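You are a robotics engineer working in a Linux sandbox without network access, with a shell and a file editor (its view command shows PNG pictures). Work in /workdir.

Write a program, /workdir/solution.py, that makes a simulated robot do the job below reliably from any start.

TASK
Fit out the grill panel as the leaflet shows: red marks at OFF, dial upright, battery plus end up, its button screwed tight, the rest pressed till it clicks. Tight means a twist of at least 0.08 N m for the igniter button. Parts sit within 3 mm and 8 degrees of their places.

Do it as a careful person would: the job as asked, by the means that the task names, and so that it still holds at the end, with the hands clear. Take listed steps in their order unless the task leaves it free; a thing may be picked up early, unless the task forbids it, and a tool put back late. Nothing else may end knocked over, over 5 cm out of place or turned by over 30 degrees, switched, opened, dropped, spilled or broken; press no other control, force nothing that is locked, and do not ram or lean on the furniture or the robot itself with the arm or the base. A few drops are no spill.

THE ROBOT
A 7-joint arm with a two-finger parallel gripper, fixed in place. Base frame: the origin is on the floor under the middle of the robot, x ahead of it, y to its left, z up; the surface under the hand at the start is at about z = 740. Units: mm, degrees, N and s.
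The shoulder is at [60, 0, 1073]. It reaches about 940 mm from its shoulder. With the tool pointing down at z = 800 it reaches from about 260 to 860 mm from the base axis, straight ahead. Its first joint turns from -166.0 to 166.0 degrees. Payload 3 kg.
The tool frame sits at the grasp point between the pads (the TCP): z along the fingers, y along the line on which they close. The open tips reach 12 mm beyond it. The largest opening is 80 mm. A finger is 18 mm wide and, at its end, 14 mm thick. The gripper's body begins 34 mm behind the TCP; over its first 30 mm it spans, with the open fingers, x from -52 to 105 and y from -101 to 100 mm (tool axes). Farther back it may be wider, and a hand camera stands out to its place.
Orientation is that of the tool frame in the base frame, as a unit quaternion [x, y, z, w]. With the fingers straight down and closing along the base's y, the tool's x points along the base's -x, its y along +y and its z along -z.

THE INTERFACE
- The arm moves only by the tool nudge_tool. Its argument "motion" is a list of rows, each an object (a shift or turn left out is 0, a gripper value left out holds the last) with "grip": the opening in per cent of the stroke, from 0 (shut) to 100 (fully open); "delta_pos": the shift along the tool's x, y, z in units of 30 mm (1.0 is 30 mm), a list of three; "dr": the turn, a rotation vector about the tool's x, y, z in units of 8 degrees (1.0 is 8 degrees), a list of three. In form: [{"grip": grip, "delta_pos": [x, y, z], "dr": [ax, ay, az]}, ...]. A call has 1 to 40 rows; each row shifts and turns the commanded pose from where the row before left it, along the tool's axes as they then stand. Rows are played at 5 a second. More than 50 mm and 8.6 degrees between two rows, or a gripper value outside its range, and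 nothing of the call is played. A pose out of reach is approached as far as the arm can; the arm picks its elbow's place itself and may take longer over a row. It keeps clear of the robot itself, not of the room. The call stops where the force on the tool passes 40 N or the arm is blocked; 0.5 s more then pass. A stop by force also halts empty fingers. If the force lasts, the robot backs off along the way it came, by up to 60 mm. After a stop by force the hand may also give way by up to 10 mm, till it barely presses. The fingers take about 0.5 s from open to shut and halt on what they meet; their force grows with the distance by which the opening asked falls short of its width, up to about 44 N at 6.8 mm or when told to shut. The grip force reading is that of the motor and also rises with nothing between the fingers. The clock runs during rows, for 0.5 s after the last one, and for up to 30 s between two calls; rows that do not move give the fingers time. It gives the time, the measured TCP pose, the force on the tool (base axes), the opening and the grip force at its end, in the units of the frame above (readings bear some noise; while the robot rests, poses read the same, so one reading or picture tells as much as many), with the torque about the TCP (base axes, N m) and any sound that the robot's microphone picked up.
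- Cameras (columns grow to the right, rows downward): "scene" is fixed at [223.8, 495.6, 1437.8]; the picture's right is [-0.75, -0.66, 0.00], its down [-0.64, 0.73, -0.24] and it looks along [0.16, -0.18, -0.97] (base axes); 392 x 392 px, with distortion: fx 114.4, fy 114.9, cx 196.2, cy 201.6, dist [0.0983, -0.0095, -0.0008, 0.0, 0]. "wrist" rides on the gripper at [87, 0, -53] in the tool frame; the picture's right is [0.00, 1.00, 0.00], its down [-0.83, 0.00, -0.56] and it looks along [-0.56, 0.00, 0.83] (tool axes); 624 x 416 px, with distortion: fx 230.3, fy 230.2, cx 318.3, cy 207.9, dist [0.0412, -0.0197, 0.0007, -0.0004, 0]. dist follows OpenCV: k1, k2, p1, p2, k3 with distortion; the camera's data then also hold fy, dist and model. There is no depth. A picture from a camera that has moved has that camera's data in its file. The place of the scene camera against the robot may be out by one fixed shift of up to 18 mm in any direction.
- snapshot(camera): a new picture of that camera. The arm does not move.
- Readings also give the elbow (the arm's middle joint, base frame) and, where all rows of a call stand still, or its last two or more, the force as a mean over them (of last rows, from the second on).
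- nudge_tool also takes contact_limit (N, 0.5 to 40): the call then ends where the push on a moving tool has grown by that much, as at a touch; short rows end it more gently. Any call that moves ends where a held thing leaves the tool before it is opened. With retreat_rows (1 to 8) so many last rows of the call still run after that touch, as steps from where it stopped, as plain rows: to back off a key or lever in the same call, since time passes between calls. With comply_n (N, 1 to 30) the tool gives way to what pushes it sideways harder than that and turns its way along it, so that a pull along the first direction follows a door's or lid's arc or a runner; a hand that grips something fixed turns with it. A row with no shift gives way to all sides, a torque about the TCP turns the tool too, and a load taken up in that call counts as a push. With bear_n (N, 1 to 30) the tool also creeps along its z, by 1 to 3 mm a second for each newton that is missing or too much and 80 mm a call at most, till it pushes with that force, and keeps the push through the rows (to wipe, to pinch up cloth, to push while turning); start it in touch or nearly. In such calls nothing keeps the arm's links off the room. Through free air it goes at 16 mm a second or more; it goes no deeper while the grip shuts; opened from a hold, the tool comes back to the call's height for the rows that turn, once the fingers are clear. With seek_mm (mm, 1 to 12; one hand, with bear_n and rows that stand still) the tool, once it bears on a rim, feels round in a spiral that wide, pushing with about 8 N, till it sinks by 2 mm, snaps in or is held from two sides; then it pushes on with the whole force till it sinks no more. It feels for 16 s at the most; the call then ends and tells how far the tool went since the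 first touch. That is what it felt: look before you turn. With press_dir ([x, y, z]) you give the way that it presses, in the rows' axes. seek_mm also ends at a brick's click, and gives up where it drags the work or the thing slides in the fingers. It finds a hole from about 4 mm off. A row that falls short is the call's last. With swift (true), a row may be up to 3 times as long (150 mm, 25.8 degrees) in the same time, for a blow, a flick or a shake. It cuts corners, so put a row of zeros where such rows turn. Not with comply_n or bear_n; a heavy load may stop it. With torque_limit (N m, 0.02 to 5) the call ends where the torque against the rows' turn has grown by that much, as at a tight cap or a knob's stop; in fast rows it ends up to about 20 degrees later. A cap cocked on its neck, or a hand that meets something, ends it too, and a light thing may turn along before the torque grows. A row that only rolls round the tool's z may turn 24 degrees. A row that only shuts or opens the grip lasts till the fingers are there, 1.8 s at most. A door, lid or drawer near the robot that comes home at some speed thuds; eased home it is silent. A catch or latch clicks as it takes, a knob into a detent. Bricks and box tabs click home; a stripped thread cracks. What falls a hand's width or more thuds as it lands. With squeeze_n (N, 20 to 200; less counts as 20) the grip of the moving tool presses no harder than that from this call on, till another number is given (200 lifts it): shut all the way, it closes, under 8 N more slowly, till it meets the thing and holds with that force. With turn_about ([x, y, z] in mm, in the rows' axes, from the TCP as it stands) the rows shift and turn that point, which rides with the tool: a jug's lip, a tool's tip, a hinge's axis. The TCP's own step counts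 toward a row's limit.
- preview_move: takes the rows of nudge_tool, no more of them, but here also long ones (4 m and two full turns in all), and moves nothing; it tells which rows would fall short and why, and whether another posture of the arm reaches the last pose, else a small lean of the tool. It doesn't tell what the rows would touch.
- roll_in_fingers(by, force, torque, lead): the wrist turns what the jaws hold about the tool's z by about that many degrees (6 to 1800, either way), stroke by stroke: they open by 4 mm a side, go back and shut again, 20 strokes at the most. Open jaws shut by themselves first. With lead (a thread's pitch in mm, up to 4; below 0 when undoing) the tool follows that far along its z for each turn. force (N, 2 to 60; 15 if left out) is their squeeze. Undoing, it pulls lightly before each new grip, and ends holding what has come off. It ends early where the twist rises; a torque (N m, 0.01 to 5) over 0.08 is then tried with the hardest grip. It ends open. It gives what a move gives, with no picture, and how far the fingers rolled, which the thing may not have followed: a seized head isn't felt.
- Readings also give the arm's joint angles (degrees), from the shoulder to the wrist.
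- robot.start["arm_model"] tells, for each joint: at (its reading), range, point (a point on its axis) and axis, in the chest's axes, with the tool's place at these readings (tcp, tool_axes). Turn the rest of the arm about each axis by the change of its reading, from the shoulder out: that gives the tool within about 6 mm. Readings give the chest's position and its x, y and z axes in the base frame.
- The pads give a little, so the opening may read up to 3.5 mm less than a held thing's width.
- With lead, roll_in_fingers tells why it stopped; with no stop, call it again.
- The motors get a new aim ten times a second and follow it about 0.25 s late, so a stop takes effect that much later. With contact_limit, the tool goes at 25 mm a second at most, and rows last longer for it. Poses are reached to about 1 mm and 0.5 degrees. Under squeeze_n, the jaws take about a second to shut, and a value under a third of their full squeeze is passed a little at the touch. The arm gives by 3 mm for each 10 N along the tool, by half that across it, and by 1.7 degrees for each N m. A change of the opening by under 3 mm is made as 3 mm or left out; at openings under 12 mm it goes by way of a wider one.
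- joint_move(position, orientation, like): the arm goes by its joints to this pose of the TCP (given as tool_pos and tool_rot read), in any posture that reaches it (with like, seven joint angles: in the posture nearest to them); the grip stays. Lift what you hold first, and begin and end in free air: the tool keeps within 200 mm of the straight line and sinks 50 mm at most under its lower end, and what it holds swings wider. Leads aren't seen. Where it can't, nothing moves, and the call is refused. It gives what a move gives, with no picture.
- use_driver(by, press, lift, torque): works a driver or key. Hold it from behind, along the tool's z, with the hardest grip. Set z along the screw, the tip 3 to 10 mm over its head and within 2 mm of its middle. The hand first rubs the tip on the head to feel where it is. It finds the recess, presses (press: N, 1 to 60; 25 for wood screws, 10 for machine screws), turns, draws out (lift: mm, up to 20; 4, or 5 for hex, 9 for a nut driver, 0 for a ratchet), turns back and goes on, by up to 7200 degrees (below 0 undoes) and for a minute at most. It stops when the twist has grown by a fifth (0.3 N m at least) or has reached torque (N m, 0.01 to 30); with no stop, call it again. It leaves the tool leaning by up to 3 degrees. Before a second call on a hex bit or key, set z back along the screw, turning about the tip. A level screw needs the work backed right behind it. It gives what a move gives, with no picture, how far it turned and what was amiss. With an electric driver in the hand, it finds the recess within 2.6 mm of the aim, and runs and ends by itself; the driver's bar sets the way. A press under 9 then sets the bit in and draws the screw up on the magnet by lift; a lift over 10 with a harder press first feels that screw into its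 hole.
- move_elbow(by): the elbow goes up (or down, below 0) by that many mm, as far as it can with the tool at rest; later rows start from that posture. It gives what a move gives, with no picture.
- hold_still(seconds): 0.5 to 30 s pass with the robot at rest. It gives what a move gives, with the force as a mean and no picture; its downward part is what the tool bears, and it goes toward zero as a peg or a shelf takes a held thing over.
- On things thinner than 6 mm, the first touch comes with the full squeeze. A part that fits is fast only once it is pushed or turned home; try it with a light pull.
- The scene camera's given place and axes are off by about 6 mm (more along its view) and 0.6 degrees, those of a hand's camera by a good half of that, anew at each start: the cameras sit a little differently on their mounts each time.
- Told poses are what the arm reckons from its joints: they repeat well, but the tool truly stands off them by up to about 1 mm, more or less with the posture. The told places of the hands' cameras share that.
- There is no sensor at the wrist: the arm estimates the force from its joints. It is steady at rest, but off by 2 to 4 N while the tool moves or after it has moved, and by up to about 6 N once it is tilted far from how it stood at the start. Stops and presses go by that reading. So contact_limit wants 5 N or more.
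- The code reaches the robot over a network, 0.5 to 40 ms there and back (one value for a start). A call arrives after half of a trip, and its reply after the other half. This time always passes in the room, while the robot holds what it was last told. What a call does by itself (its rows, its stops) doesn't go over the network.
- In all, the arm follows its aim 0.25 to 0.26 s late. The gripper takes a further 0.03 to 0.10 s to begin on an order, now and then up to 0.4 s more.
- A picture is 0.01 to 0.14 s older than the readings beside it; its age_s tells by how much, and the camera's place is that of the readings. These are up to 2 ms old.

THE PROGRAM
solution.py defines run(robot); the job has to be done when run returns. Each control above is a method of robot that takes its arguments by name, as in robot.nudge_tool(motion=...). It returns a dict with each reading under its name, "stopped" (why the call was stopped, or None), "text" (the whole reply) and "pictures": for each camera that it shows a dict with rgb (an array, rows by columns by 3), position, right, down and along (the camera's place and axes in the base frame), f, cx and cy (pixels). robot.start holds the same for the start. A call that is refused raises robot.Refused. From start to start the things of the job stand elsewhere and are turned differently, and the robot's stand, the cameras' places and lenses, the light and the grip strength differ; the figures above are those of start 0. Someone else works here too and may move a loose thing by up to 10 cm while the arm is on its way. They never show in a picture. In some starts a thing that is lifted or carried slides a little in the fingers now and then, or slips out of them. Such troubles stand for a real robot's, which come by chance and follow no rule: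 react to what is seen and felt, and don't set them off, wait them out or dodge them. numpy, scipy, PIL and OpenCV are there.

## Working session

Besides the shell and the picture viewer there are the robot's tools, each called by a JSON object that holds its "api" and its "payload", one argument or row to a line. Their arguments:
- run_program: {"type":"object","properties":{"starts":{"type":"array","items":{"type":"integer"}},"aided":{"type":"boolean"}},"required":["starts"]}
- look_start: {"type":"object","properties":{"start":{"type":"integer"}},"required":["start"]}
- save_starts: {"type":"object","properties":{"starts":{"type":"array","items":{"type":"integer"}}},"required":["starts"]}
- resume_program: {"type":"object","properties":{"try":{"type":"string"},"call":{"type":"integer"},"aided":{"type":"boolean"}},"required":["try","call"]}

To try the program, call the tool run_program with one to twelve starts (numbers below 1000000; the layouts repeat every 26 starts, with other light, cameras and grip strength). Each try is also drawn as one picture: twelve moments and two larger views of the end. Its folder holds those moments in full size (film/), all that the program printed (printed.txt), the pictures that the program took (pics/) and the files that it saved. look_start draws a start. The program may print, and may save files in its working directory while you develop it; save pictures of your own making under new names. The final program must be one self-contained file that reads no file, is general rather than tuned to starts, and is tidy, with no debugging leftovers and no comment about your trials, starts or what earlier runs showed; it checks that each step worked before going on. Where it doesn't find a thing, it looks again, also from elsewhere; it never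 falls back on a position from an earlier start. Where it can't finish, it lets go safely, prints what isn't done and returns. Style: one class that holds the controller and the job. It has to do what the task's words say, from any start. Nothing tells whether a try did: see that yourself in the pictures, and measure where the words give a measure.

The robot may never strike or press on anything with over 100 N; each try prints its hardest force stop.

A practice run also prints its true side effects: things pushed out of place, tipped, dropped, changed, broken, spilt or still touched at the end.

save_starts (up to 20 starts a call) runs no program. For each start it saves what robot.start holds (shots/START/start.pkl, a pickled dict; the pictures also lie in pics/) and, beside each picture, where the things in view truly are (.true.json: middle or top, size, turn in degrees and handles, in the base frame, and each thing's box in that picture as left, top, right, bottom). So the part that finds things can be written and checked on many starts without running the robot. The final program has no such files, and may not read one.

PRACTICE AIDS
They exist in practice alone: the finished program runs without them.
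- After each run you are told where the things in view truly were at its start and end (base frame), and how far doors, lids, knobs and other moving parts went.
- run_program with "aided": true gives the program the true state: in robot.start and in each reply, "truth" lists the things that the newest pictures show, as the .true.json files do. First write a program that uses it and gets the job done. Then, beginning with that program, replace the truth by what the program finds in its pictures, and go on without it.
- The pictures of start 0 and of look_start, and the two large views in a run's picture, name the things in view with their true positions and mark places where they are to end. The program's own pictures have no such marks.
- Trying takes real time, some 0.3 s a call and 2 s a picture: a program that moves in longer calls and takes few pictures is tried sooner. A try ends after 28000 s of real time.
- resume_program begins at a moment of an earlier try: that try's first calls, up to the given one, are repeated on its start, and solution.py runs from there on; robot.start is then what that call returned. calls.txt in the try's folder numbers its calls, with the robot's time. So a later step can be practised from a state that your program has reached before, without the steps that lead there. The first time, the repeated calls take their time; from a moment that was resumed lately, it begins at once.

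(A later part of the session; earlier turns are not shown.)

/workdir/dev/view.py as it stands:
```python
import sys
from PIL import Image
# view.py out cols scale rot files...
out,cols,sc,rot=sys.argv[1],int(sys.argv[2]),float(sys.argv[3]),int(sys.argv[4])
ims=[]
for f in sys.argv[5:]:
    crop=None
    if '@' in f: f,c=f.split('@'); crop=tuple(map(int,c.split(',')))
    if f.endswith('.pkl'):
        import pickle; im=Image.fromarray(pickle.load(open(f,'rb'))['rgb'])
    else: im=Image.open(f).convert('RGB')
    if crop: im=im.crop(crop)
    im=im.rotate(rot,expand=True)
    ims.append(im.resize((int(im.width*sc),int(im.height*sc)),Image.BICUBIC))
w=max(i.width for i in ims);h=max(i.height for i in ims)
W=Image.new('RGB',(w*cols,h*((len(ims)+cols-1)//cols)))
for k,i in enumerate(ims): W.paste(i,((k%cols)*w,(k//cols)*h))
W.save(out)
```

{"api": "run_program", "payload": {
  "starts": [32],
  "aided": true
}}

```text
start 32: the program ran to its end; ended at 151 s after 81 calls; force stops 1, the hardest at 40 N; side effects: none; picture: runs/015_start32/film.png
truly, at the start (base frame, mm): knob bezel middle [454.0, 450.0, 747.0], turned 66.0 degrees; knob bezel middle [497.0, 261.0, 747.0], turned -89.0 degrees; knob bezel middle [671.0, 248.0, 747.0], turned 145.0 degrees; igniter battery middle [682.0, -375.0, 785.0], turned -90.0 degrees; burner knob middle [394.0, 301.0, 754.0], turned 153.0 degrees; burner knob middle [453.0, 73.0, 754.0], turned -150.0 degrees; burner knob middle [533.0, 365.0, 754.0], turned -70.0 degrees; grill thermometer middle [320.0, -195.0, 763.0], turned -95.0 degrees; igniter housing middle [642.0, -244.0, 766.0], turned -107.0 degrees; igniter button middle [607.0, -437.0, 754.0], turned -31.0 degrees; blue rocker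 middle [480.0, -205.0, 751.0], turned 51.0 degrees; red rocker middle [491.0, -497.0, 751.0], turned 16.0 degrees; leaflet middle [831.0, 0.0, 873.0], turned -90.0 degrees
truly, at the end (base frame, mm): knob bezel middle [454.0, 450.0, 747.0], turned 66.0 degrees; knob bezel middle [567.0, 25.0, 798.0], turned -90.0 degrees; knob bezel middle [671.0, 248.0, 747.0], turned 145.0 degrees; burner knob middle [394.0, 301.0, 754.0], turned 153.0 degrees; burner knob middle [567.0, 25.0, 819.0], turned -91.0 degrees; burner knob middle [533.0, 365.0, 754.0], turned -70.0 degrees; grill thermometer middle [320.0, -195.0, 763.0], turned -95.0 degrees; igniter housing middle [642.0, -244.0, 766.0], turned -107.0 degrees; igniter button middle [607.0, -437.0, 754.0], turned -31.0 degrees; blue rocker middle [480.0, -205.0, 751.0], turned 51.0 degrees; red rocker middle [491.0, -497.0, 751.0], turned 16.0 degrees; leaflet middle [831.0, 0.0, 873.0], turned -90.0 degrees; parts block middle [682.0, -335.0, 759.0], turned -90.0 degrees
mmanded pose is now the measured one
back off [-0.19  0.07 -0.7 ] [ 0.2  -0.33  0.03] F [ 0.   1.1 -1. ] T [-0.05 -0.16 -0.02] w 55.0 stops so far: 1, the hardest at 40 N | stopped in row 2: the force on the tool changed by as much as was asked; the commanded pose now lies on the row's line, as far along as the tool got
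   truth knob bezel err [ 0.67  0.46 -1.53] in panel [-19.78  -0.62   3.48] yaw 0.0 tilt 0
   truth burner knob err [-0.15  0.36 -0.76] in panel [ -67.72 -114.65  -40.52] yaw -60.0 tilt 0
knob plan (np.float64(0.6250755429588004), 60, 60) 0.2802460193634033
picked  F [0.  0.7 2.8] T [0. 0. 0.] w 37.5 mean force: [0.42, 0.88, 1.91] | stops so far: 1, the hardest at 40 N
in hand 0.7 [ 0.05  0.19 -0.39] [0.07 0.73 1.09]
hover off [-0.31 -1.02 19.78] [-0.12 -0.12 -0.02] F [0.9 1.1 0.2] T [-0.15  0.05 -0.14] w 37.0 stops so far: 1, the hardest at 40 N
touch off [-0.79  0.33  2.57] [0.27 0.11 0.03] F [-0.3  2.   3. ] T [-0.14  0.   -0.1 ] w 37.0 stops so far: 1, the hardest at 40 N | stopped in row 6: the force on the tool changed by as much as was asked; the commanded pose now lies on the row's line, as far along as the tool got
bear8 off [-0.79  0.33  2.47] [0.27 0.11 0.03] F [-2.1  1.9  8.3] T [-0.14  0.02 -0.09] w 37.0 mean force: [-1.75, 1.87, 7.44] | stops so far: 1, the hardest at 40 N
bear15 off [-0.79  0.33  2.37] [ 0.27  0.11 -0.03] F [-4.   1.9 13.1] T [-0.15  0.05 -0.11] w 37.0 mean force: [-4.23, 1.8, 13.86] | stops so far: 1, the hardest at 40 N
bear25 off [-0.84  0.6   1.67] [0.47 0.22 0.13] F [-8.3  1.7 24.3] T [-0.15  0.09 -0.11] w 37.0 mean force: [-8.01, 1.8, 23.68] | stops so far: 1, the hardest at 40 N
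bear30 off [-0.84  0.4   0.57] [ 0.47  0.22 -0.03] F [-10.8   2.1  29.3] T [-0.16  0.07 -0.17] w 37.0 mean force: [-10.6, 1.92, 28.64] | heard: snap | stops so far: 1, the hardest at 40 N
pull off [-0.79  0.33  0.67] [ 0.27  0.11 -0.03] F [0.  2.5 1.7] T [-0.26 -0.23 -0.12] w 37.0 stops so far: 1, the hardest at 40 N | stopped in row 2: the force on the tool changed by as much as was asked; the commanded pose now lies on the row's line, as far along as the tool got
back off [-0.81  0.37  0.67] [0.37 0.17 0.13] F [0.  2.4 1.2] T [-0.25 -0.22 -0.13] w 37.0 stops so far: 1, the hardest at 40 N | stopped in row 3: the force on the tool changed by as much as was asked; the commanded pose now lies on the row's line, as far along as the tool got
   truth burner knob err [0.9  0.99 0.29] in panel [-19.78  -0.62  24.48] yaw -1.0 tilt 0
```

```bash
cd /workdir; head -14 runs/015_start32/printed.txt | cut -c1-420; ls runs/015_start32/*.pkl | wc -l; python3 dev/view.py /tmp/a.png 4 1.3 180 $(ls runs/015_start32/v*.pkl | tail -10 | sed 's/$/@170,120,470,400/' | sed -n '3,5p;8,10p')
```

```text
[('block', 0), ('bezel', 0), ('bezel', 0), ('bezel', 0), ('thermometer', 0), ('knob', 0), ('knob', 0), ('blue rocker', 81), ('red rocker', 81), ('knob', 0), ('button', 0), ('housing', 0), ('battery', 0)]
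   truth knob bezel err [0.63 0.13 0.58] in panel [-255.74  -70.75  -47.52] yaw 1.0 tilt 0
bezel plan (np.float64(1.973036419579028), 77, 63) 0.6501815319061279
picked  F [1.2 0.3 1.6] T [-0.03  0.21  0.02] w 55.0 mean force: [1.29, 0.39, 1.71]
in hand 0.88 [-0.48 -0.12  0.05] [0.1  0.31 0.51]
hover off [ 0.22 -0.38 34.91] [0.05 0.22 0.03] F [ 0.7  0.9 -1. ] T [0.13 0.08 0.02] w 55.0 
touch off [-0.18  0.19 -0.1 ] [ 0.25 -0.08  0.03] F [0.3 0.3 1.2] T [ 0.17 -0.16 -0.04] w 55.0 stopped in row 9: the force on the tool changed by as much as was asked; the commanded pose now lies on the row's line, as far along as the tool got
bear8 off [-0.28  0.19 -0.3 ] [ 0.25 -0.08  0.03] F [-0.8  0.2  5.8] T [ 0.19 -0.03 -0.01] w 55.0 mean force: [-2.1, 0.42, 7.12]
bear15 off [-0.26  0.32 -0.4 ] [ 0.34 -0.15  0.03] F [-4.9  0.2 13.2] T [ 0.2  -0.23 -0.04] w 55.0 mean force: [-4.86, 0.15, 14.21]
bear25 off [-0.19  0.17 -0.7 ] [ 0.2  -0.33  0.03] F [-9.6  0.4 22.9] T [ 0.42 -0.6   0.08] w 55.0 mean force: [-8.71, 0.45, 23.98]
bear30 off [-0.19  0.17 -0.7 ] [ 0.2  -0.33  0.03] F [-10.8   0.5  29.4] T [-0.04  0.1  -0.06] w 55.0 mean force: [-10.76, 0.44, 29.6]
pull off [-0.29 -0.03 -0.7 ] [ 0.2  -0.33  0.03] F [-0.4  1.3 -0.5] T [-0.02 -0.16 -0.13] w 55.0 stops so far: 1, the hardest at 40 N | stopped in row 2: the force on the tool passed its limit at 40 N (the readings are from after the stop); the commanded pose is now the measured one
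back off [-0.19  0.07 -0.7 ] [ 0.2  -0.33  0.03] F [ 0.   1.1 -1. ] T [-0.05 -0.16 -0.02] w 55.0 stops so far: 1, the hardest at 40 N | stopped in row 2: the force on the tool changed by as much as was asked; the commanded pose now lies on the row's line, as far along as the tool got
   truth knob bezel err [ 0.67  0.46 -1.53] in panel [-19.78  -0.62   3.48] yaw 0.0 tilt 0
21
```

View /tmp/a.png

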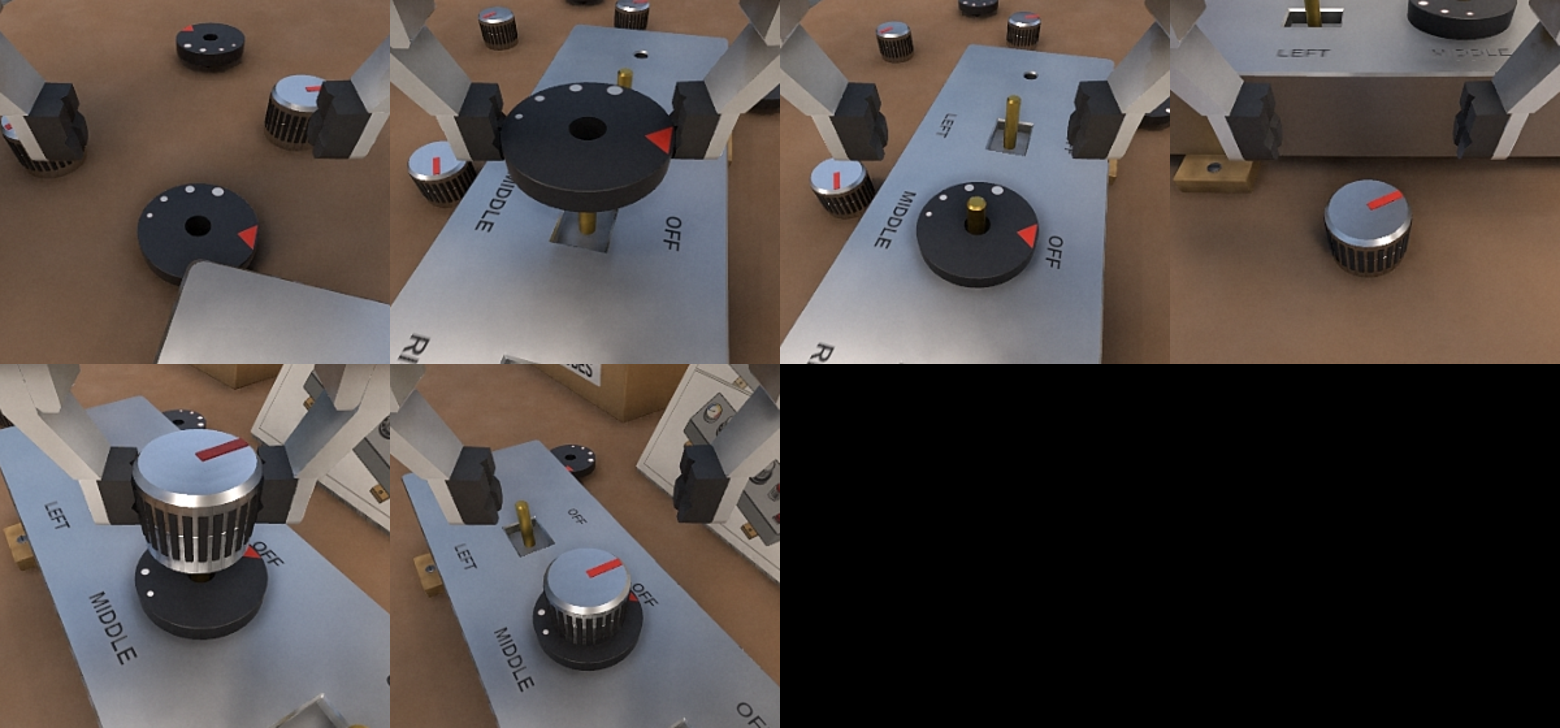

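```bash
cd /workdir && ls -la . src dev && cat dev/build.sh && wc -l src/*.py && cat src/a_head.py src/a_models.py
```

```text
.:
total 104
drwxr-xr-x  8 agent agent  4096 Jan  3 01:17 .
drwxr-xr-x 22 root  root   4096 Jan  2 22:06 ..
drwxr-xr-x  2 agent agent  4096 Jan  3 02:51 dev
drwxr-xr-x  2 agent agent  4096 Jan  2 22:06 pics
drwxr-xr-x 27 agent agent  4096 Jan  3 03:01 runs
drwxr-xr-x 28 agent agent  4096 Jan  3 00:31 shots
-rw-r--r--  1 agent agent 73379 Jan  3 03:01 solution.py
drwxr-xr-x  2 agent agent  4096 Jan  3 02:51 src
drwxr-xr-x  3 agent agent  4096 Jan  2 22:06 start0

dev:
total 160
drwxr-xr-x 2 agent agent  4096 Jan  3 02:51 .
drwxr-xr-x 8 agent agent  4096 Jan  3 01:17 ..
-rwxr-xr-x 1 agent agent   111 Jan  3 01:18 build.sh
-rw-r--r-- 1 agent agent  3838 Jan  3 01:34 cal.pkl
-rw-r--r-- 1 agent agent   440 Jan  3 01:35 cal23.pkl
-rw-r--r-- 1 agent agent 70251 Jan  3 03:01 core.py
-rw-r--r-- 1 agent agent   779 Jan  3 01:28 dbg.py
-rw-r--r-- 1 agent agent   513 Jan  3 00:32 e1.py
-rw-r--r-- 1 agent agent  1109 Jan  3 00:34 e2.py
-rw-r--r-- 1 agent agent   922 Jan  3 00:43 e3.py
-rw-r--r-- 1 agent agent   686 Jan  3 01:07 e4.py
-rw-r--r-- 1 agent agent   748 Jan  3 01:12 e5.py
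-rw-r--r-- 1 agent agent  2706 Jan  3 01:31 fitpanel.py
-rw-r--r-- 1 agent agent  3140 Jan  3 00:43 lib0.py
-rwxr-xr-x 1 agent agent    63 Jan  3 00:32 mk.sh
-rw-r--r-- 1 agent agent  2843 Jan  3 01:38 off.py
-rw-r--r-- 1 agent agent   563 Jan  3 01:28 s1.py
-rw-r--r-- 1 agent agent   828 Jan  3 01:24 s2.py
-rw-r--r-- 1 agent agent   146 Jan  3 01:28 stub.py
-rw-r--r-- 1 agent agent  1318 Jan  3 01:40 tdet.py
-rw-r--r-- 1 agent agent   740 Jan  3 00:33 view.py
-rw-r--r-- 1 agent agent  1161 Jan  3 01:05 vis0.py
-rw-r--r-- 1 agent agent  2349 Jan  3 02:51 x1.py

src:
total 96
drwxr-xr-x 2 agent agent  4096 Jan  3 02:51 .
drwxr-xr-x 8 agent agent  4096 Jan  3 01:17 ..
-rw-r--r-- 1 agent agent  3583 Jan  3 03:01 a_head.py
-rw-r--r-- 1 agent agent  5731 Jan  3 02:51 a_models.py
-rw-r--r-- 1 agent agent  6123 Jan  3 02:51 a_parts.py
-rw-r--r-- 1 agent agent  5711 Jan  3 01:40 b_motion.py
-rw-r--r-- 1 agent agent  5866 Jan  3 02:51 b_travel.py
-rw-r--r-- 1 agent agent 10160 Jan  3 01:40 c_vision.py
-rw-r--r-- 1 agent agent  7008 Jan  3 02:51 d_panel.py
-rw-r--r-- 1 agent agent 16691 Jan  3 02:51 e_parts.py
-rw-r--r-- 1 agent agent  9378 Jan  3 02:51 f_grasp.py
#!/bin/bash
cd /workdir
cat src/*.py > dev/core.py
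if [ -n "$1" ]; then cat dev/core.py "$@" > solution.py; fi
  115 src/a_head.py
  109 src/a_models.py
  107 src/a_parts.py
  124 src/b_motion.py
  114 src/b_travel.py
  175 src/c_vision.py
  121 src/d_panel.py
  283 src/e_parts.py
  188 src/f_grasp.py
 1336 total
"""Fit out the grill panel: bezels, knobs, thermometer, igniter and rockers.

Lengths are in mm, angles in degrees, forces in N. A pose is a 4 x 4 matrix.
The panel's frame has x to the right, y to the back (toward OFF) and z = 0 on
its face. A part's frame has z along the way it is pulled out, z = 0 at its
lower end and y toward its red mark.
"""
import cv2
import numpy as np
from scipy.optimize import least_squares
from scipy.spatial.transform import Rotation

UP = np.array([0.0, 0.0, 1.0])


class Record:
    """A bundle of named values."""

    def __init__(self, **values):
        self.__dict__.update(values)


# ---------------------------------------------------------------- geometry

def unit(v):
    v = np.asarray(v, float)
    return v / np.maximum(np.linalg.norm(v, axis=-1, keepdims=True), 1e-12)


def shift(x, y=None, z=None):
    pose = np.eye(4)
    pose[:3, 3] = x if y is None else (x, y, z)
    return pose


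def turn(x=0.0, y=0.0, z=0.0):
    """The pose that turns by this rotation vector."""
    pose = np.eye(4)
    pose[:3, :3] = cv2.Rodrigues(np.radians([x, y, z], dtype=float))[0]
    return pose


def twist(six):
    return shift(six[:3]) @ turn(*six[3:])


def turn_of(pose):
    return Rotation.from_matrix(pose[:3, :3]).as_rotvec(degrees=True)


def inv(pose):
    out = np.eye(4)
    out[:3, :3] = pose[:3, :3].T
    out[:3, 3] = -pose[:3, :3].T @ pose[:3, 3]
    return out


def apply(pose, points):
    return np.asarray(points, float) @ pose[:3, :3].T + pose[:3, 3]


def heading(v):
    return float(np.degrees(np.arctan2(v[1], v[0])))


def angle(a, b):
    return float(np.degrees(np.arccos(np.clip(unit(a) @ unit(b), -1, 1))))


def wrap(degrees, period=360.0):
    return (degrees + period / 2) % period - period / 2


def gap(a, b):
    """Distance and angle between two poses."""
    return float(np.linalg.norm(a[:3, 3] - b[:3, 3])), float(np.linalg.norm(turn_of(inv(a) @ b)))


# ------------------------------------------------------------------ shapes

TABLE, BLACK, RED, BLUE, YELLOW, WHITE, METAL, WOOD, STEEL, CUT, FLANK, FINGER, RIBS = range(13)


def ring(radius, x=0.0, y=0.0, corners=32):
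    a = np.linspace(0, 2 * np.pi, corners, endpoint=False)
    radius = radius * 2 / (1 + np.cos(np.pi / corners))
    return np.c_[x + radius * np.cos(a), y + radius * np.sin(a)]


def oblong(width, depth, x=0.0, y=0.0):
    return np.array([[1, 1], [-1, 1], [-1, -1], [1, -1]]) * [width / 2, depth / 2] + [x, y]


def divided(outline, pieces):
    """The same outline with more corners, so that it bends with the lens."""
    return np.vstack([np.linspace(a, b, pieces, endpoint=False) for a, b in zip(outline, np.roll(outline, -1, 0))])


def prism(outline, low, high, side, top=None, bottom=None):
    """A convex outline (anticlockwise) drawn out along z; flat, it is a print."""
    outline = np.asarray(outline, float)
    step = np.roll(outline, -1, 0) - outline
    corners = np.vstack([np.c_[outline, np.full(len(outline), z)] for z in (low, high)])
    return Record(outline=outline, normals=np.c_[step[:, 1], -step[:, 0]], corners=corners,
                  low=low, high=high, side=side, top=side if top is None else top,
                  bottom=side if bottom is None else bottom)


def band(inner, outer, start, end, z, colour, pieces=5):
    """A printed arc, from angle start to angle end."""
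    a = np.radians(np.linspace(start, end, pieces + 1))
    rays = np.c_[np.cos(a), np.sin(a)]
    return [prism([p * inner, p * outer, q * outer, q * inner], z, z, colour)
            for p, q in zip(rays, rays[1:])]


def finger_shape(width, side):
    """One finger, drawn out along the tool's x; its outline is in (-z, y) of the tool."""
    def piece(points, half, colour):
        points = np.array(points, float) + [0, width / 2]
        return prism(points if side > 0 else points[::-1] * [1, -1], -half, half, colour)

    return [piece([(-9.4, 9.3), (6.2, 9.3), (6.2, 14.2), (-9.4, 14.2)], 8.8, FINGER),
            piece([(6.2, 7.3), (21, 16.5), (21, 25.5), (6.2, 15.2)], 10.4, FINGER),
            piece([(21, 11.5), (45, 11.5), (45, 25.5), (21, 25.5)], 10.4, FINGER),
            piece([(-9.4, 0), (6.2, 0), (6.2, 2), (-9.4, 2)], 8.8, FLANK),
            piece([(-9.4, 2), (6.2, 2), (6.2, 9.3), (-9.4, 9.3)], 8.8, BLACK)]


PANEL_SIZE = (449.2, 119.0, 55.0)
VALVES = (-100.0, -20.0, 60.0)
STEM_HEIGHT = 24.0
DIAL_HOLE = -175.0
IGNITER_HOLE = 130.0
ROCKER_HOLES = {"red rocker": (190.0, -28.0), "blue rocker": (190.0, 28.0)}
PANEL = ([prism(divided(oblong(*PANEL_SIZE[:2]), 10), -PANEL_SIZE[2], 0, FLANK, STEEL),
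          prism(ring(4.8, DIAL_HOLE, corners=16), 0, 0, BLACK),
          prism(oblong(23.0, 23.0, IGNITER_HOLE), 0, 0, CUT)]
         + [prism(oblong(19.7, 27.3, *hole), 0, 0, CUT) for hole in ROCKER_HOLES.values()]
         + [prism(oblong(31.6, 24.2, x), 0, 0, CUT) for x in VALVES]
         + [prism(ring(3.75, x, corners=16), 0, STEM_HEIGHT, YELLOW) for x in VALVES])

SHINY = (METAL, CUT, FINGER)
EDGE_TRUST = 1.0 - np.eye(16)
for pair, trust in {(METAL, TABLE): 0.4, (METAL, BLACK): 0.3, (METAL, WHITE): 0.3, (FLANK, TABLE): 0.0,
                    (FLANK, BLACK): 0.0, (FLANK, FINGER): 0.0, (YELLOW, CUT): 0.0, (FINGER, TABLE): 0.0}.items():
    EDGE_TRUST[pair] = EDGE_TRUST[pair[::-1]] = trust

JOINT_MARGINS = np.array([[5, -5], [5, -5], [5, -5], [27, -6], [5, -5], [6, -6], [7, -7]], float)
MOUNT = shift(87.9, 1.15, -53.4)
MOUNT[:3, :3] = np.array([[0, 1, 0], [-0.8290, 0, -0.5592], [-0.5592, 0, 0.8290]]).T
MOUNT[:3, :3] = Rotation.from_matrix(MOUNT[:3, :3]).as_matrix()


def downward(bearing, lean=0.0):
    """Fingers down with the camera behind them, seen along bearing; a lean swings them ahead."""
    return turn(z=bearing) @ turn(y=180 - lean)

COLOURS = {TABLE: (135, 102, 78), BLACK: (45, 45, 48), RED: (200, 45, 40), BLUE: (35, 65, 160),
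           YELLOW: (190, 150, 50), WHITE: (210, 210, 212), WOOD: (150, 105, 55), STEEL: (170, 175, 185),
           FLANK: (90, 75, 62), RIBS: (55, 55, 58)}


def block(pose, xs, ys, zs, rounded=False):
    """A box, or a cylinder about z, that spans these ranges of the frame pose."""
    ranges = np.array([xs, ys, zs], float)
    return pose @ shift(ranges.mean(1)), (ranges[:, 1] - ranges[:, 0]) / 2, rounded


def rod(start, end, radius):
    pose = shift(start)
    pose[:3, :3] = Rotation.align_vectors([end - start], [UP])[0].as_matrix()
    return block(pose, (-radius, radius), (-radius, radius), (0, np.linalg.norm(end - start)), True)


def hand_blocks(tool, width):
    half = width / 2
    blocks = [block(tool, (-27, 27), (-106, 106), (-72, -31)),
              block(tool, (-36, 36), (-106, 106), (-130, -72)),
              block(tool, (-55, 0), (-23, 23), (-88, -43)),
              block(tool @ shift(87, 0, -53) @ turn(y=-34), (-14, 14), (-20, 20), (-30, 4)),
              block(tool, (20, 95), (-10, 10), (-100, -58)),
              block(tool, (-28, 28), (-105, 80), (-170, -105)),
              block(tool, (-52, 52), (-52, 52), (-275, -100), True)]
    for side in (1, -1):
        blocks += [block(tool, (-9, 9), sorted([side * half, side * (half + 14)]), (-6, 12)),
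                   block(tool, (-11, 11), sorted([side * (half + 7), side * (half + 21)]), (-14, -3)),
                   block(tool, (-12, 12), sorted([side * (half + 10), side * (half + 26)]), (-34, -12))]
    return blocks


def clearances(these, those):
    """A lower bound on the distance from each of these blocks to each of those."""
    (pose_a, half_a, round_a), (pose_b, half_b, round_b) = (map(np.array, zip(*b)) for b in (these, those))
    count = (len(these), len(those))
    axes_a = np.broadcast_to(pose_a[:, None, :3, :3].swapaxes(2, 3), count + (3, 3))
    axes_b = np.broadcast_to(pose_b[None, :, :3, :3].swapaxes(2, 3), count + (3, 3))
    between = (pose_b[None, :, :3, 3] - pose_a[:, None, :3, 3])[:, :, None]
    corner = np.clip(between @ axes_a.swapaxes(2, 3), -half_a[:, None, None], half_a[:, None, None]) @ axes_a
    ways = np.concatenate([axes_a, axes_b, between - corner,
                           np.cross(axes_a[:, :, :, None], axes_b[:, :, None]).reshape(count + (9, 3)),
                           np.cross(axes_b[:, :, 2:], np.cross(between - corner, axes_b[:, :, 2:])),
                           np.cross(axes_a[:, :, 2:], np.cross(between, axes_a[:, :, 2:]))], 2)
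    valid = np.linalg.norm(ways, axis=-1) > 1e-3
    ways = unit(ways)
    apart = np.abs((ways * between).sum(-1))
    for axes, half, rounded in ((axes_a, half_a[:, None, None], round_a[:, None, None]),
                                (axes_b, half_b[None, :, None], round_b[None, :, None])):
        spans = np.abs(ways @ axes.swapaxes(2, 3)) * half
        apart -= spans[..., 2] + np.where(rounded, np.hypot(spans[..., 0], spans[..., 1]), spans[..., 0] + spans[..., 1])
    return np.where(valid, apart, -1e3).max(-1)



CALIBRATION_LOOKS = (((0, 0, 0), 250, ((0, 72), (0, 62), (0, 54))),
                     ((-90, 0, 0), 160, ((-80, 62), (-60, 62), (-40, 62))),
                     ((-20, 0, 0), 210, ((180, 75), (160, 80), (-160, 80), (140, 75), (-140, 75))),
                     ((130, 0, 0), 160, ((80, 62), (60, 62), (40, 62))),
                     ((20, 0, 0), 165, ((0, 66), (0, 56))))


class Failure(Exception):
    """A step did not work."""
```

```bash
cd /workdir && cat src/a_parts.py src/b_motion.py src/b_travel.py
```

```text
def polar(radius, degrees):
    return radius * np.cos(np.radians(degrees)), radius * np.sin(np.radians(degrees))


def rocker_shape(colour):
    return [prism(oblong(19.0, 26.0), 0, 18, BLACK), prism(oblong(24.0, 31.0), 18, 21, BLACK),
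            prism(oblong(17.5, 25.2), 21, 29.7, colour)]


SHAPES = {
    "bezel": [prism(oblong(30, 22.6), 0, 5, BLACK), prism(ring(27.5), 5, 15, BLACK),
              prism([(0, 18.2), (7, 26.4), (-7, 26.4)], 15.3, 15.3, RED)]
    + [prism(ring(size, *polar(23.5, a), corners=12), 15.3, 15.3, WHITE)
       for size, a in ((3.0, 170), (2.5, 205), (2.0, 240), (1.5, 270))],
    "knob": [prism(ring(4.5, corners=12), 0, 0.1, BLACK), prism(ring(19.0), 0.1, 3, METAL), prism(ring(19.0), 3, 25, RIBS), prism(ring(18.5), 25, 27, METAL),
             prism(ring(17.3), 28, 28, STEEL), prism(oblong(4.0, 16.0, 0, 9.0), 28.2, 28.2, RED)],
    "thermometer": [prism(ring(2.0, corners=8), 0, 22, STEEL), prism(ring(4.0, corners=12), 22, 33, STEEL),
                    prism(ring(25.0), 33, 44.5, METAL), prism(ring(23.3), 46, 46, WHITE)]
    + band(17.3, 20.8, 119, 215, 46.1, BLUE) + band(17.3, 20.8, 35, 119, 46.1, YELLOW)
    + band(17.3, 20.8, -35, 35, 46.1, RED),
    "housing": [prism(oblong(22.0, 22.0), 0, 36, BLACK), prism(ring(15.5), 36, 40, BLACK),
                prism(ring(10.2), 40, 52, BLACK)],
    "battery": [prism(ring(7.0, corners=16), 0, 30, BLUE), prism(ring(7.0, corners=16), 30, 49, WHITE),
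                prism(ring(2.7, corners=12), 49, 50.5, METAL)],
    "button": [prism(ring(14.0), 0, 21, BLACK), prism(ring(10.6), 21, 26.6, RED)],
    "red rocker": rocker_shape(RED),
    "blue rocker": rocker_shape(BLUE),
    "block": [prism(oblong(140, 50), 0, 38, WOOD)]
    + [prism(ring(size, x, corners=16), 38, 38, BLACK) for size, x in ((7.5, 40), (5, -30))]}

HEIGHTS = {kind: max(solid.high for solid in shape) for kind, shape in SHAPES.items()}
COUNTS = {kind: 3 if kind in ("bezel", "knob") else 1 for kind in SHAPES}
BATTERY_FOOT = 20.0

# The ways a thing can lie: its tilt, its possible spins about its own axis, and the turn
# about the vertical after which it looks the same.
ROLLING = tuple(range(0, 360, 60))
RESTS = {"bezel": ((0, (0,), 360), (180, (0,), 180)),
         "knob": ((0, (0,), 360), (90, (0, 120, 240), 360), (180, (0,), 1)),
         "thermometer": ((0, (0,), 360), (54, ROLLING, 360), (90, ROLLING, 360), (180, (0,), 1)),
         "housing": ((0, (0,), 90), (83, (0,), 360), (180, (0,), 90)),
         "battery": ((0, (0,), 1), (90, (0,), 360)),
         "button": ((0, (0,), 1), (90, (0,), 360), (180, (0,), 1)),
         "red rocker": ((0, (0,), 180), (81, (0,), 360), (82, (90,), 360), (180, (0,), 180)),
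         "block": ((0, (0,), 360),)}
RESTS["blue rocker"] = RESTS["red rocker"]


def corners_of(kind):
    return np.vstack([solid.corners for solid in SHAPES[kind]])


def resting(kind, tilt, spin=0.0):
    """The pose of a thing that lies on z = 0 with its middle over the origin."""
    pose = turn(y=-tilt) @ turn(z=spin) @ shift(0, 0, -HEIGHTS[kind] / 2)
    return shift(0, 0, -apply(pose, corners_of(kind))[:, 2].min()) @ pose


def middle_of(thing):
    return apply(thing.pose, [0, 0, HEIGHTS[thing.kind] / 2])


def blocks_of(kind, pose):
    return [block(pose, *zip(solid.corners.min(0), solid.corners.max(0)), len(solid.outline) > 4)
            for solid in SHAPES[kind] if solid.high > solid.low]


# What stands round the panel, on the table under its middle: pose and ranges of each box.
FURNITURE = ([(shift(-495, 315, 0) @ turn(z=4), (-182, 182), (-112, 112), (0, 81)),
              (shift(525, 325, 0) @ turn(z=-3), (-172, 172), (-122, 122), (0, 71)),
              (shift(5, 165, 0) @ turn(x=54), (-213, 213), (0, 332), (-60, 4)),
              (np.eye(4), (-215, 225), (175, 400), (0, 15)), (np.eye(4), (-215, 225), (260, 400), (0, 130)),
              (np.eye(4), (-900, 900), (450, 500), (0, 400))]
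             + [(shift(x, 0, 0), (-23, 23), (-92, 92), (0, 9)) for x in (-164, 164)])
WORK_AREA = ((-660, 660), (-330, 440))

# Each colour as a mixture of (share, means, spreads) in warmth, greenness and brightness,
# all as log ratios to the table round about.
PALE = (1.0, (-0.47, -0.02, 0.45), (0.12, 0.05, 0.33))
TONES = {TABLE: ((0.7, (0, 0, 0), (0.055, 0.04, 0.17)), (0.15, (0, -0.01, -0.4), (0.08, 0.05, 0.25)),
                 (0.05, (-0.14, -0.02, -0.55), (0.06, 0.04, 0.15)), (0.1, (0.1, 0.02, 0.4), (0.12, 0.04, 0.25))),
         BLACK: ((0.7, (-0.44, -0.03, -0.55), (0.11, 0.05, 0.33)), (0.3, (-0.2, -0.02, -1.0), (0.12, 0.06, 0.35))),
         RIBS: ((1.0, (-0.12, -0.02, -0.9), (0.16, 0.06, 0.35)),),
         RED: ((0.55, (0.72, -0.98, -0.1), (0.25, 0.25, 0.4)), (0.25, (0.2, -0.55, 0), (0.25, 0.16, 0.5)),
               (0.2, (-0.15, -0.3, 0.2), (0.18, 0.09, 0.4))),
         BLUE: ((0.6, (-1.3, -0.26, -0.3), (0.3, 0.15, 0.45)), (0.4, (-0.85, -0.12, -0.7), (0.2, 0.09, 0.4))),
         YELLOW: ((1.0, (0.3, 0.48, 0), (0.22, 0.15, 0.5)),),
         WHITE: (PALE,), STEEL: (PALE,),
         METAL: ((0.5, (-0.42, -0.02, 0.2), (0.16, 0.05, 0.45)), (0.5, (-0.02, 0, -0.2), (0.11, 0.05, 0.25))),
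         WOOD: ((1.0, (0.26, 0.14, 0), (0.09, 0.05, 0.33)),)}


# How a part is held. From above: the height of the TCP on it. From the side: the height of
# the pads' middle. For both, the widths across its x and y; a round part has only one.
GRIPS = {"bezel": Record(above=18.5, above_widths=(55,), side=11, side_widths=(55,)),
         "knob": Record(above=21.0, above_widths=(38,), side=16, side_widths=(38,)),
         "thermometer": Record(above=47.0, above_widths=(50,), side=40, side_widths=(50,)),
         "housing": Record(above=53.5, above_widths=(20,), side=22, side_widths=(22, 22)),
         "battery": Record(above=45.0, above_widths=(14,), side=42, side_widths=(14,)),
         "button": Record(above=19.0, above_widths=(28,), side=13, side_widths=(28,)),
         "red rocker": Record(above=34.5, above_widths=(18, 25), side=19.5, side_widths=(24, 31))}
GRIPS["blue rocker"] = GRIPS["red rocker"]
STANDOFF = 50.0

HAND_MARGINS = np.array([3.0] * 7 + [0.5, 1.0, 2.0] * 4)[:, None]


class GrillPanelFitter:
    """The controller of the arm, its sight and the job."""

    def __init__(self, robot):
        self.robot = robot
        self.reply = robot.start
        self.mount_error = np.eye(4)
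        self.table_z = 740.0
        self.panel = None
        self.furniture = []
        self.things = []
        self.fitted = []
        self.held = None
        model = robot.start["arm_model"]
        chest = np.array(robot.start["chest position"], float)
        home = shift(np.array(model["tcp"]) + chest)
        home[:3, :3] = Rotation.from_matrix(np.array(model["tool_axes"]).T).as_matrix()
        self.arm = Record(at=np.array(model["at"], float), limits=np.array(model["range"], float),
                          points=np.array(model["point"]) + chest, axes=unit(model["axis"]), home=home)
        self.shoulder = self.arm.points[0]

    # ------------------------------------------------------------ readings

    @property
    def tool(self):
        pose = shift(self.reply["tool_pos"])
        pose[:3, :3] = Rotation.from_quat(self.reply["tool_rot"]).as_matrix()
        return pose

    @property
    def joints(self):
        return np.array(self.reply["joint angles"], float)

    @property
    def width(self):
        return float(self.reply["grip_width"])

    def call(self, name, **arguments):
        self.reply = getattr(self.robot, name)(**arguments)
        return self.reply

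    def look(self, camera="wrist"):
        picture = self.robot.snapshot(camera=camera)["pictures"][camera]
        return self.make_view(picture, camera == "wrist")

    # ---------------------------------------------------------- kinematics

    def forward(self, joints):
        """The tool's pose, and a point and the direction of each joint's axis."""
        pose, points, axes = np.eye(4), [], []
        for point, axis, by in zip(self.arm.points, self.arm.axes, np.radians(joints - self.arm.at)):
            points.append(apply(pose, point))
            axes.append(pose[:3, :3] @ axis)
            step = np.eye(4)
            step[:3, :3] = cv2.Rodrigues(axis * by)[0]
            step[:3, 3] = point - step[:3, :3] @ point
            pose = pose @ step
        return pose @ self.arm.home, np.array(points), np.array(axes)

    def solve(self, target, seed):
        """Joint angles near the seed that reach the target, or None."""
        low, high = (self.arm.limits + JOINT_MARGINS).T
        joints = np.clip(seed, low, high)
        for step in range(40):
            pose, points, axes = self.forward(joints)
            error = np.r_[(target[:3, 3] - pose[:3, 3]) / 300,
                          cv2.Rodrigues(target[:3, :3] @ pose[:3, :3].T)[0].ravel()]
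            size = np.linalg.norm(error)
            if size < 1e-3 and step > 5:
                return joints
            if step == 20 and size > 0.08:
                return None
            jacobian = np.vstack([np.cross(axes, pose[:3, 3] - points).T / 300, axes.T])
            inverse = jacobian.T @ np.linalg.inv(jacobian @ jacobian.T + (1e-4 + 0.02 * size) * np.eye(6))
            ease = (np.maximum(low + 20 - joints, 0) - np.maximum(joints - high + 20, 0)) * 0.5
            ease[2] -= 0.15 * joints[2]
            change = np.degrees(inverse @ error) + (ease - inverse @ (jacobian @ ease)) * (step < 14)
            joints = np.clip(joints + change * min(1, 25 / max(np.abs(change).max(), 1e-9)), low, high)
        return None

    def posture(self, target):
        """The easiest posture with the elbow up that reaches the target, or None."""
        if np.linalg.norm(apply(target, [0, 0, -207]) - self.shoulder) > 800:
            return None
        bearing = heading(target[:3, 3] - self.shoulder)
        roll = wrap(bearing - heading(np.cross(target[:3, 1], UP)) + 45) - 45
        side = (turn(z=-bearing) @ target)[1, 2]
        for swivel in (0, 35, -35):
            seed = np.array([bearing - swivel - 20 * side, 25, swivel, 110, 60 * side, 50, roll], float)
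            joints = self.solve(target, seed)
            if joints is not None and abs(joints[2]) < 70 and abs(joints[4]) < 135 and joints[1] > -45:
                return joints
        return None

    def strain(self, joints):
        """How awkward a posture is: 0 when easy, about 1 when near a limit."""
        low, high = (self.arm.limits + JOINT_MARGINS).T
        near = np.maximum(1 - np.minimum(joints - low, high - joints) / 20, 0)
        return float((near ** 2).sum() + (joints[2] / 90) ** 2 + (joints[4] / 130) ** 2)

    def go_by_joints(self, target, joints):
        self.call("joint_move", position=target[:3, 3].tolist(), like=joints.tolist(),
                  orientation=Rotation.from_matrix(target[:3, :3]).as_quat().tolist())

    def rows_to(self, target, step=30.0, start=None):
        """Rows for a straight move of the tool."""
        move = inv(self.tool if start is None else start) @ target
        way, spin = move[:3, 3], turn_of(move)
        count = max(1, int(np.ceil(max(np.linalg.norm(way) / step, np.linalg.norm(spin) / 6))))
        return [{"delta_pos": (turn(*(spin * k / count))[:3, :3].T @ way / count / 30).tolist(),
                 "dr": (spin / count / 8).tolist()} for k in range(count)]

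    def glide(self, target, step=30.0, **options):
        """Move straight to the target; True if nothing stopped the move."""
        rows = self.rows_to(target, step)
        for first in range(0, len(rows), 40):
            if self.call("nudge_tool", motion=rows[first:first + 40], **options)["stopped"]:
                return False
        return True

    def open_to(self, width):
        self.call("nudge_tool", motion=[{"grip": float(np.clip(width / 0.8, 0, 100))}])

    # ------------------------------------------------------ keeping clear

    def arm_blocks(self, joints):
        _, points, axes = self.forward(joints)
        return [rod(points[3], points[5], 85),
                rod(points[5] - 70 * axes[5], points[5] + 70 * axes[5], 62),
                rod(points[5] - 135 * axes[5], points[5] + 135 * axes[5], 45),
                rod(points[1], points[3], 80)]

    def room(self, tool, obstacles, width=None, joints=None, load=()):
        """The least clearance of the hand, the arm and the load (blocks in the tool's frame)."""
        blocks = hand_blocks(tool, self.width if width is None else width)
        blocks += [(tool @ pose, half, rounded) for pose, half, rounded in load]
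        if joints is not None:
            blocks += self.arm_blocks(joints)
        return float(clearances(blocks, obstacles).min())

    def sweep_is_clear(self, start, end, obstacles, load):
        """Whether the straight way between two postures keeps well off everything."""
        count = int(np.abs(end - start).max() / 4) + 3
        for share in np.linspace(0, 1, count):
            joints = start + (end - start) * share
            wanted = 12 + min(25 * min(share, 1 - share) * count / 4, 13)
            if self.room(self.forward(joints)[0], obstacles, joints=joints, load=load) < wanted:
                return False
        return True

    def stations(self, tool, joints, obstacles, load):
        """Poses in free air, with their postures, from which a straight move reaches the tool's pose."""
        inward = unit((self.shoulder - tool[:3, 3]) * [1, 1, 0])
        floor = min(self.room(tool, obstacles, load=load), 3.0) - 1.5
        found = []
        for way in (UP, -tool[:3, 2], unit(UP + inward)):
            posture = joints
            for length in (0, 15, 30, 50, 70, 100, 130, 160):
                pose = shift(way * length) @ tool
                posture = self.solve(pose, posture) if length else posture
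                if posture is None or np.abs(posture - joints).max() > 50:
                    break
                clear = self.room(pose, obstacles, joints=posture, load=load)
                if clear < floor and length:
                    break
                if clear > 13 and length in (0, 30, 70, 100, 160) and (length or not found):
                    found.append((length, pose, posture))
        return sorted(found, key=lambda station: station[0])

    def travel(self, target, joints=None):
        """Bring the tool to a pose near the work, round all that is known to be in the way."""
        joints = self.posture(target) if joints is None else joints
        if joints is None:
            raise Failure("a pose is out of reach")
        obstacles, load = self.obstacles(), self.load()
        starts = self.stations(self.tool, self.joints, obstacles, load)
        ends = self.stations(target, joints, obstacles, load)
        pairs = sorted(((a, b) for a in starts for b in ends), key=lambda pair: pair[0][0] + pair[1][0])
        for detour in (False, True):
            for (rise, first, start), (descent, last, end) in pairs:
                way = [start] + [self.tucked(q) for q in (start, end) if detour] + [end]
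                if all(self.sweep_is_clear(a, b, obstacles, load) for a, b in zip(way, way[1:])):
                    if rise:
                        self.move(first)
                    self.sweep(way, last)
                    if descent:
                        self.move(target)
                    return
        raise Failure("no clear way to a pose")

    @staticmethod
    def tucked(joints):
        """A posture with the hand high and near, on the same side."""
        return np.array([joints[0] + joints[2] * np.cos(np.radians(joints[1])), -5, 0, 140, 0, 45, joints[6]])

    def sweep(self, way, last):
        for start, end in zip(way, way[1:]):
            count = int(np.max(np.abs(end - start) / [50, 40, 60, 50, 70, 70, 170])) + 1
            for share in np.arange(1, count + 1) / count:
                joints = start + (end - start) * share
                self.go_by_joints(last if end is way[-1] and share == 1 else self.forward(joints)[0], joints)

    def move(self, target, step=25.0):
        if not self.glide(target, step):
            raise Failure("the hand was stopped on its way: " + self.reply["stopped"])

    def aim(self, point, distance, choices):
        """A pose and posture from which the wrist camera has a free view of the point.

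        The choices are pairs of the bearing of the view and its steepness, best first.
        """
        obstacles, load = self.obstacles(), self.load()
        for bearing, steepness in choices:
            tool = downward(bearing, 56 - steepness)
            tool = shift(point - apply(tool @ MOUNT, [0, 0, distance])) @ tool
            sight = rod(*apply(tool @ MOUNT, [[0, 0, 0], [0, 0, distance - 45]]), 8)
            if self.room(tool, obstacles, load=load) > 15 and clearances([sight], self.furniture).min() > 0:
                joints = self.posture(tool)
                if joints is not None and self.room(tool, obstacles, joints=joints, load=load) > 15:
                    return tool, joints
        return None

    def look_at(self, point, distance, choices):
        aim = self.aim(point, distance, choices)
        if aim is None:
            return None
        self.travel(*aim)
        return self.look()

    def obstacles(self, without=None):
        table = block(np.eye(4), (-2000, 2000), (-2000, 2000), (self.table_z - 100, self.table_z))
        return [table] + self.furniture + [b for thing in self.things + self.fitted if thing is not without
                                           for b in blocks_of(thing.kind, thing.pose)]

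    def load(self):
        return [] if self.held is None else blocks_of(self.held.kind, self.held.pose)
```

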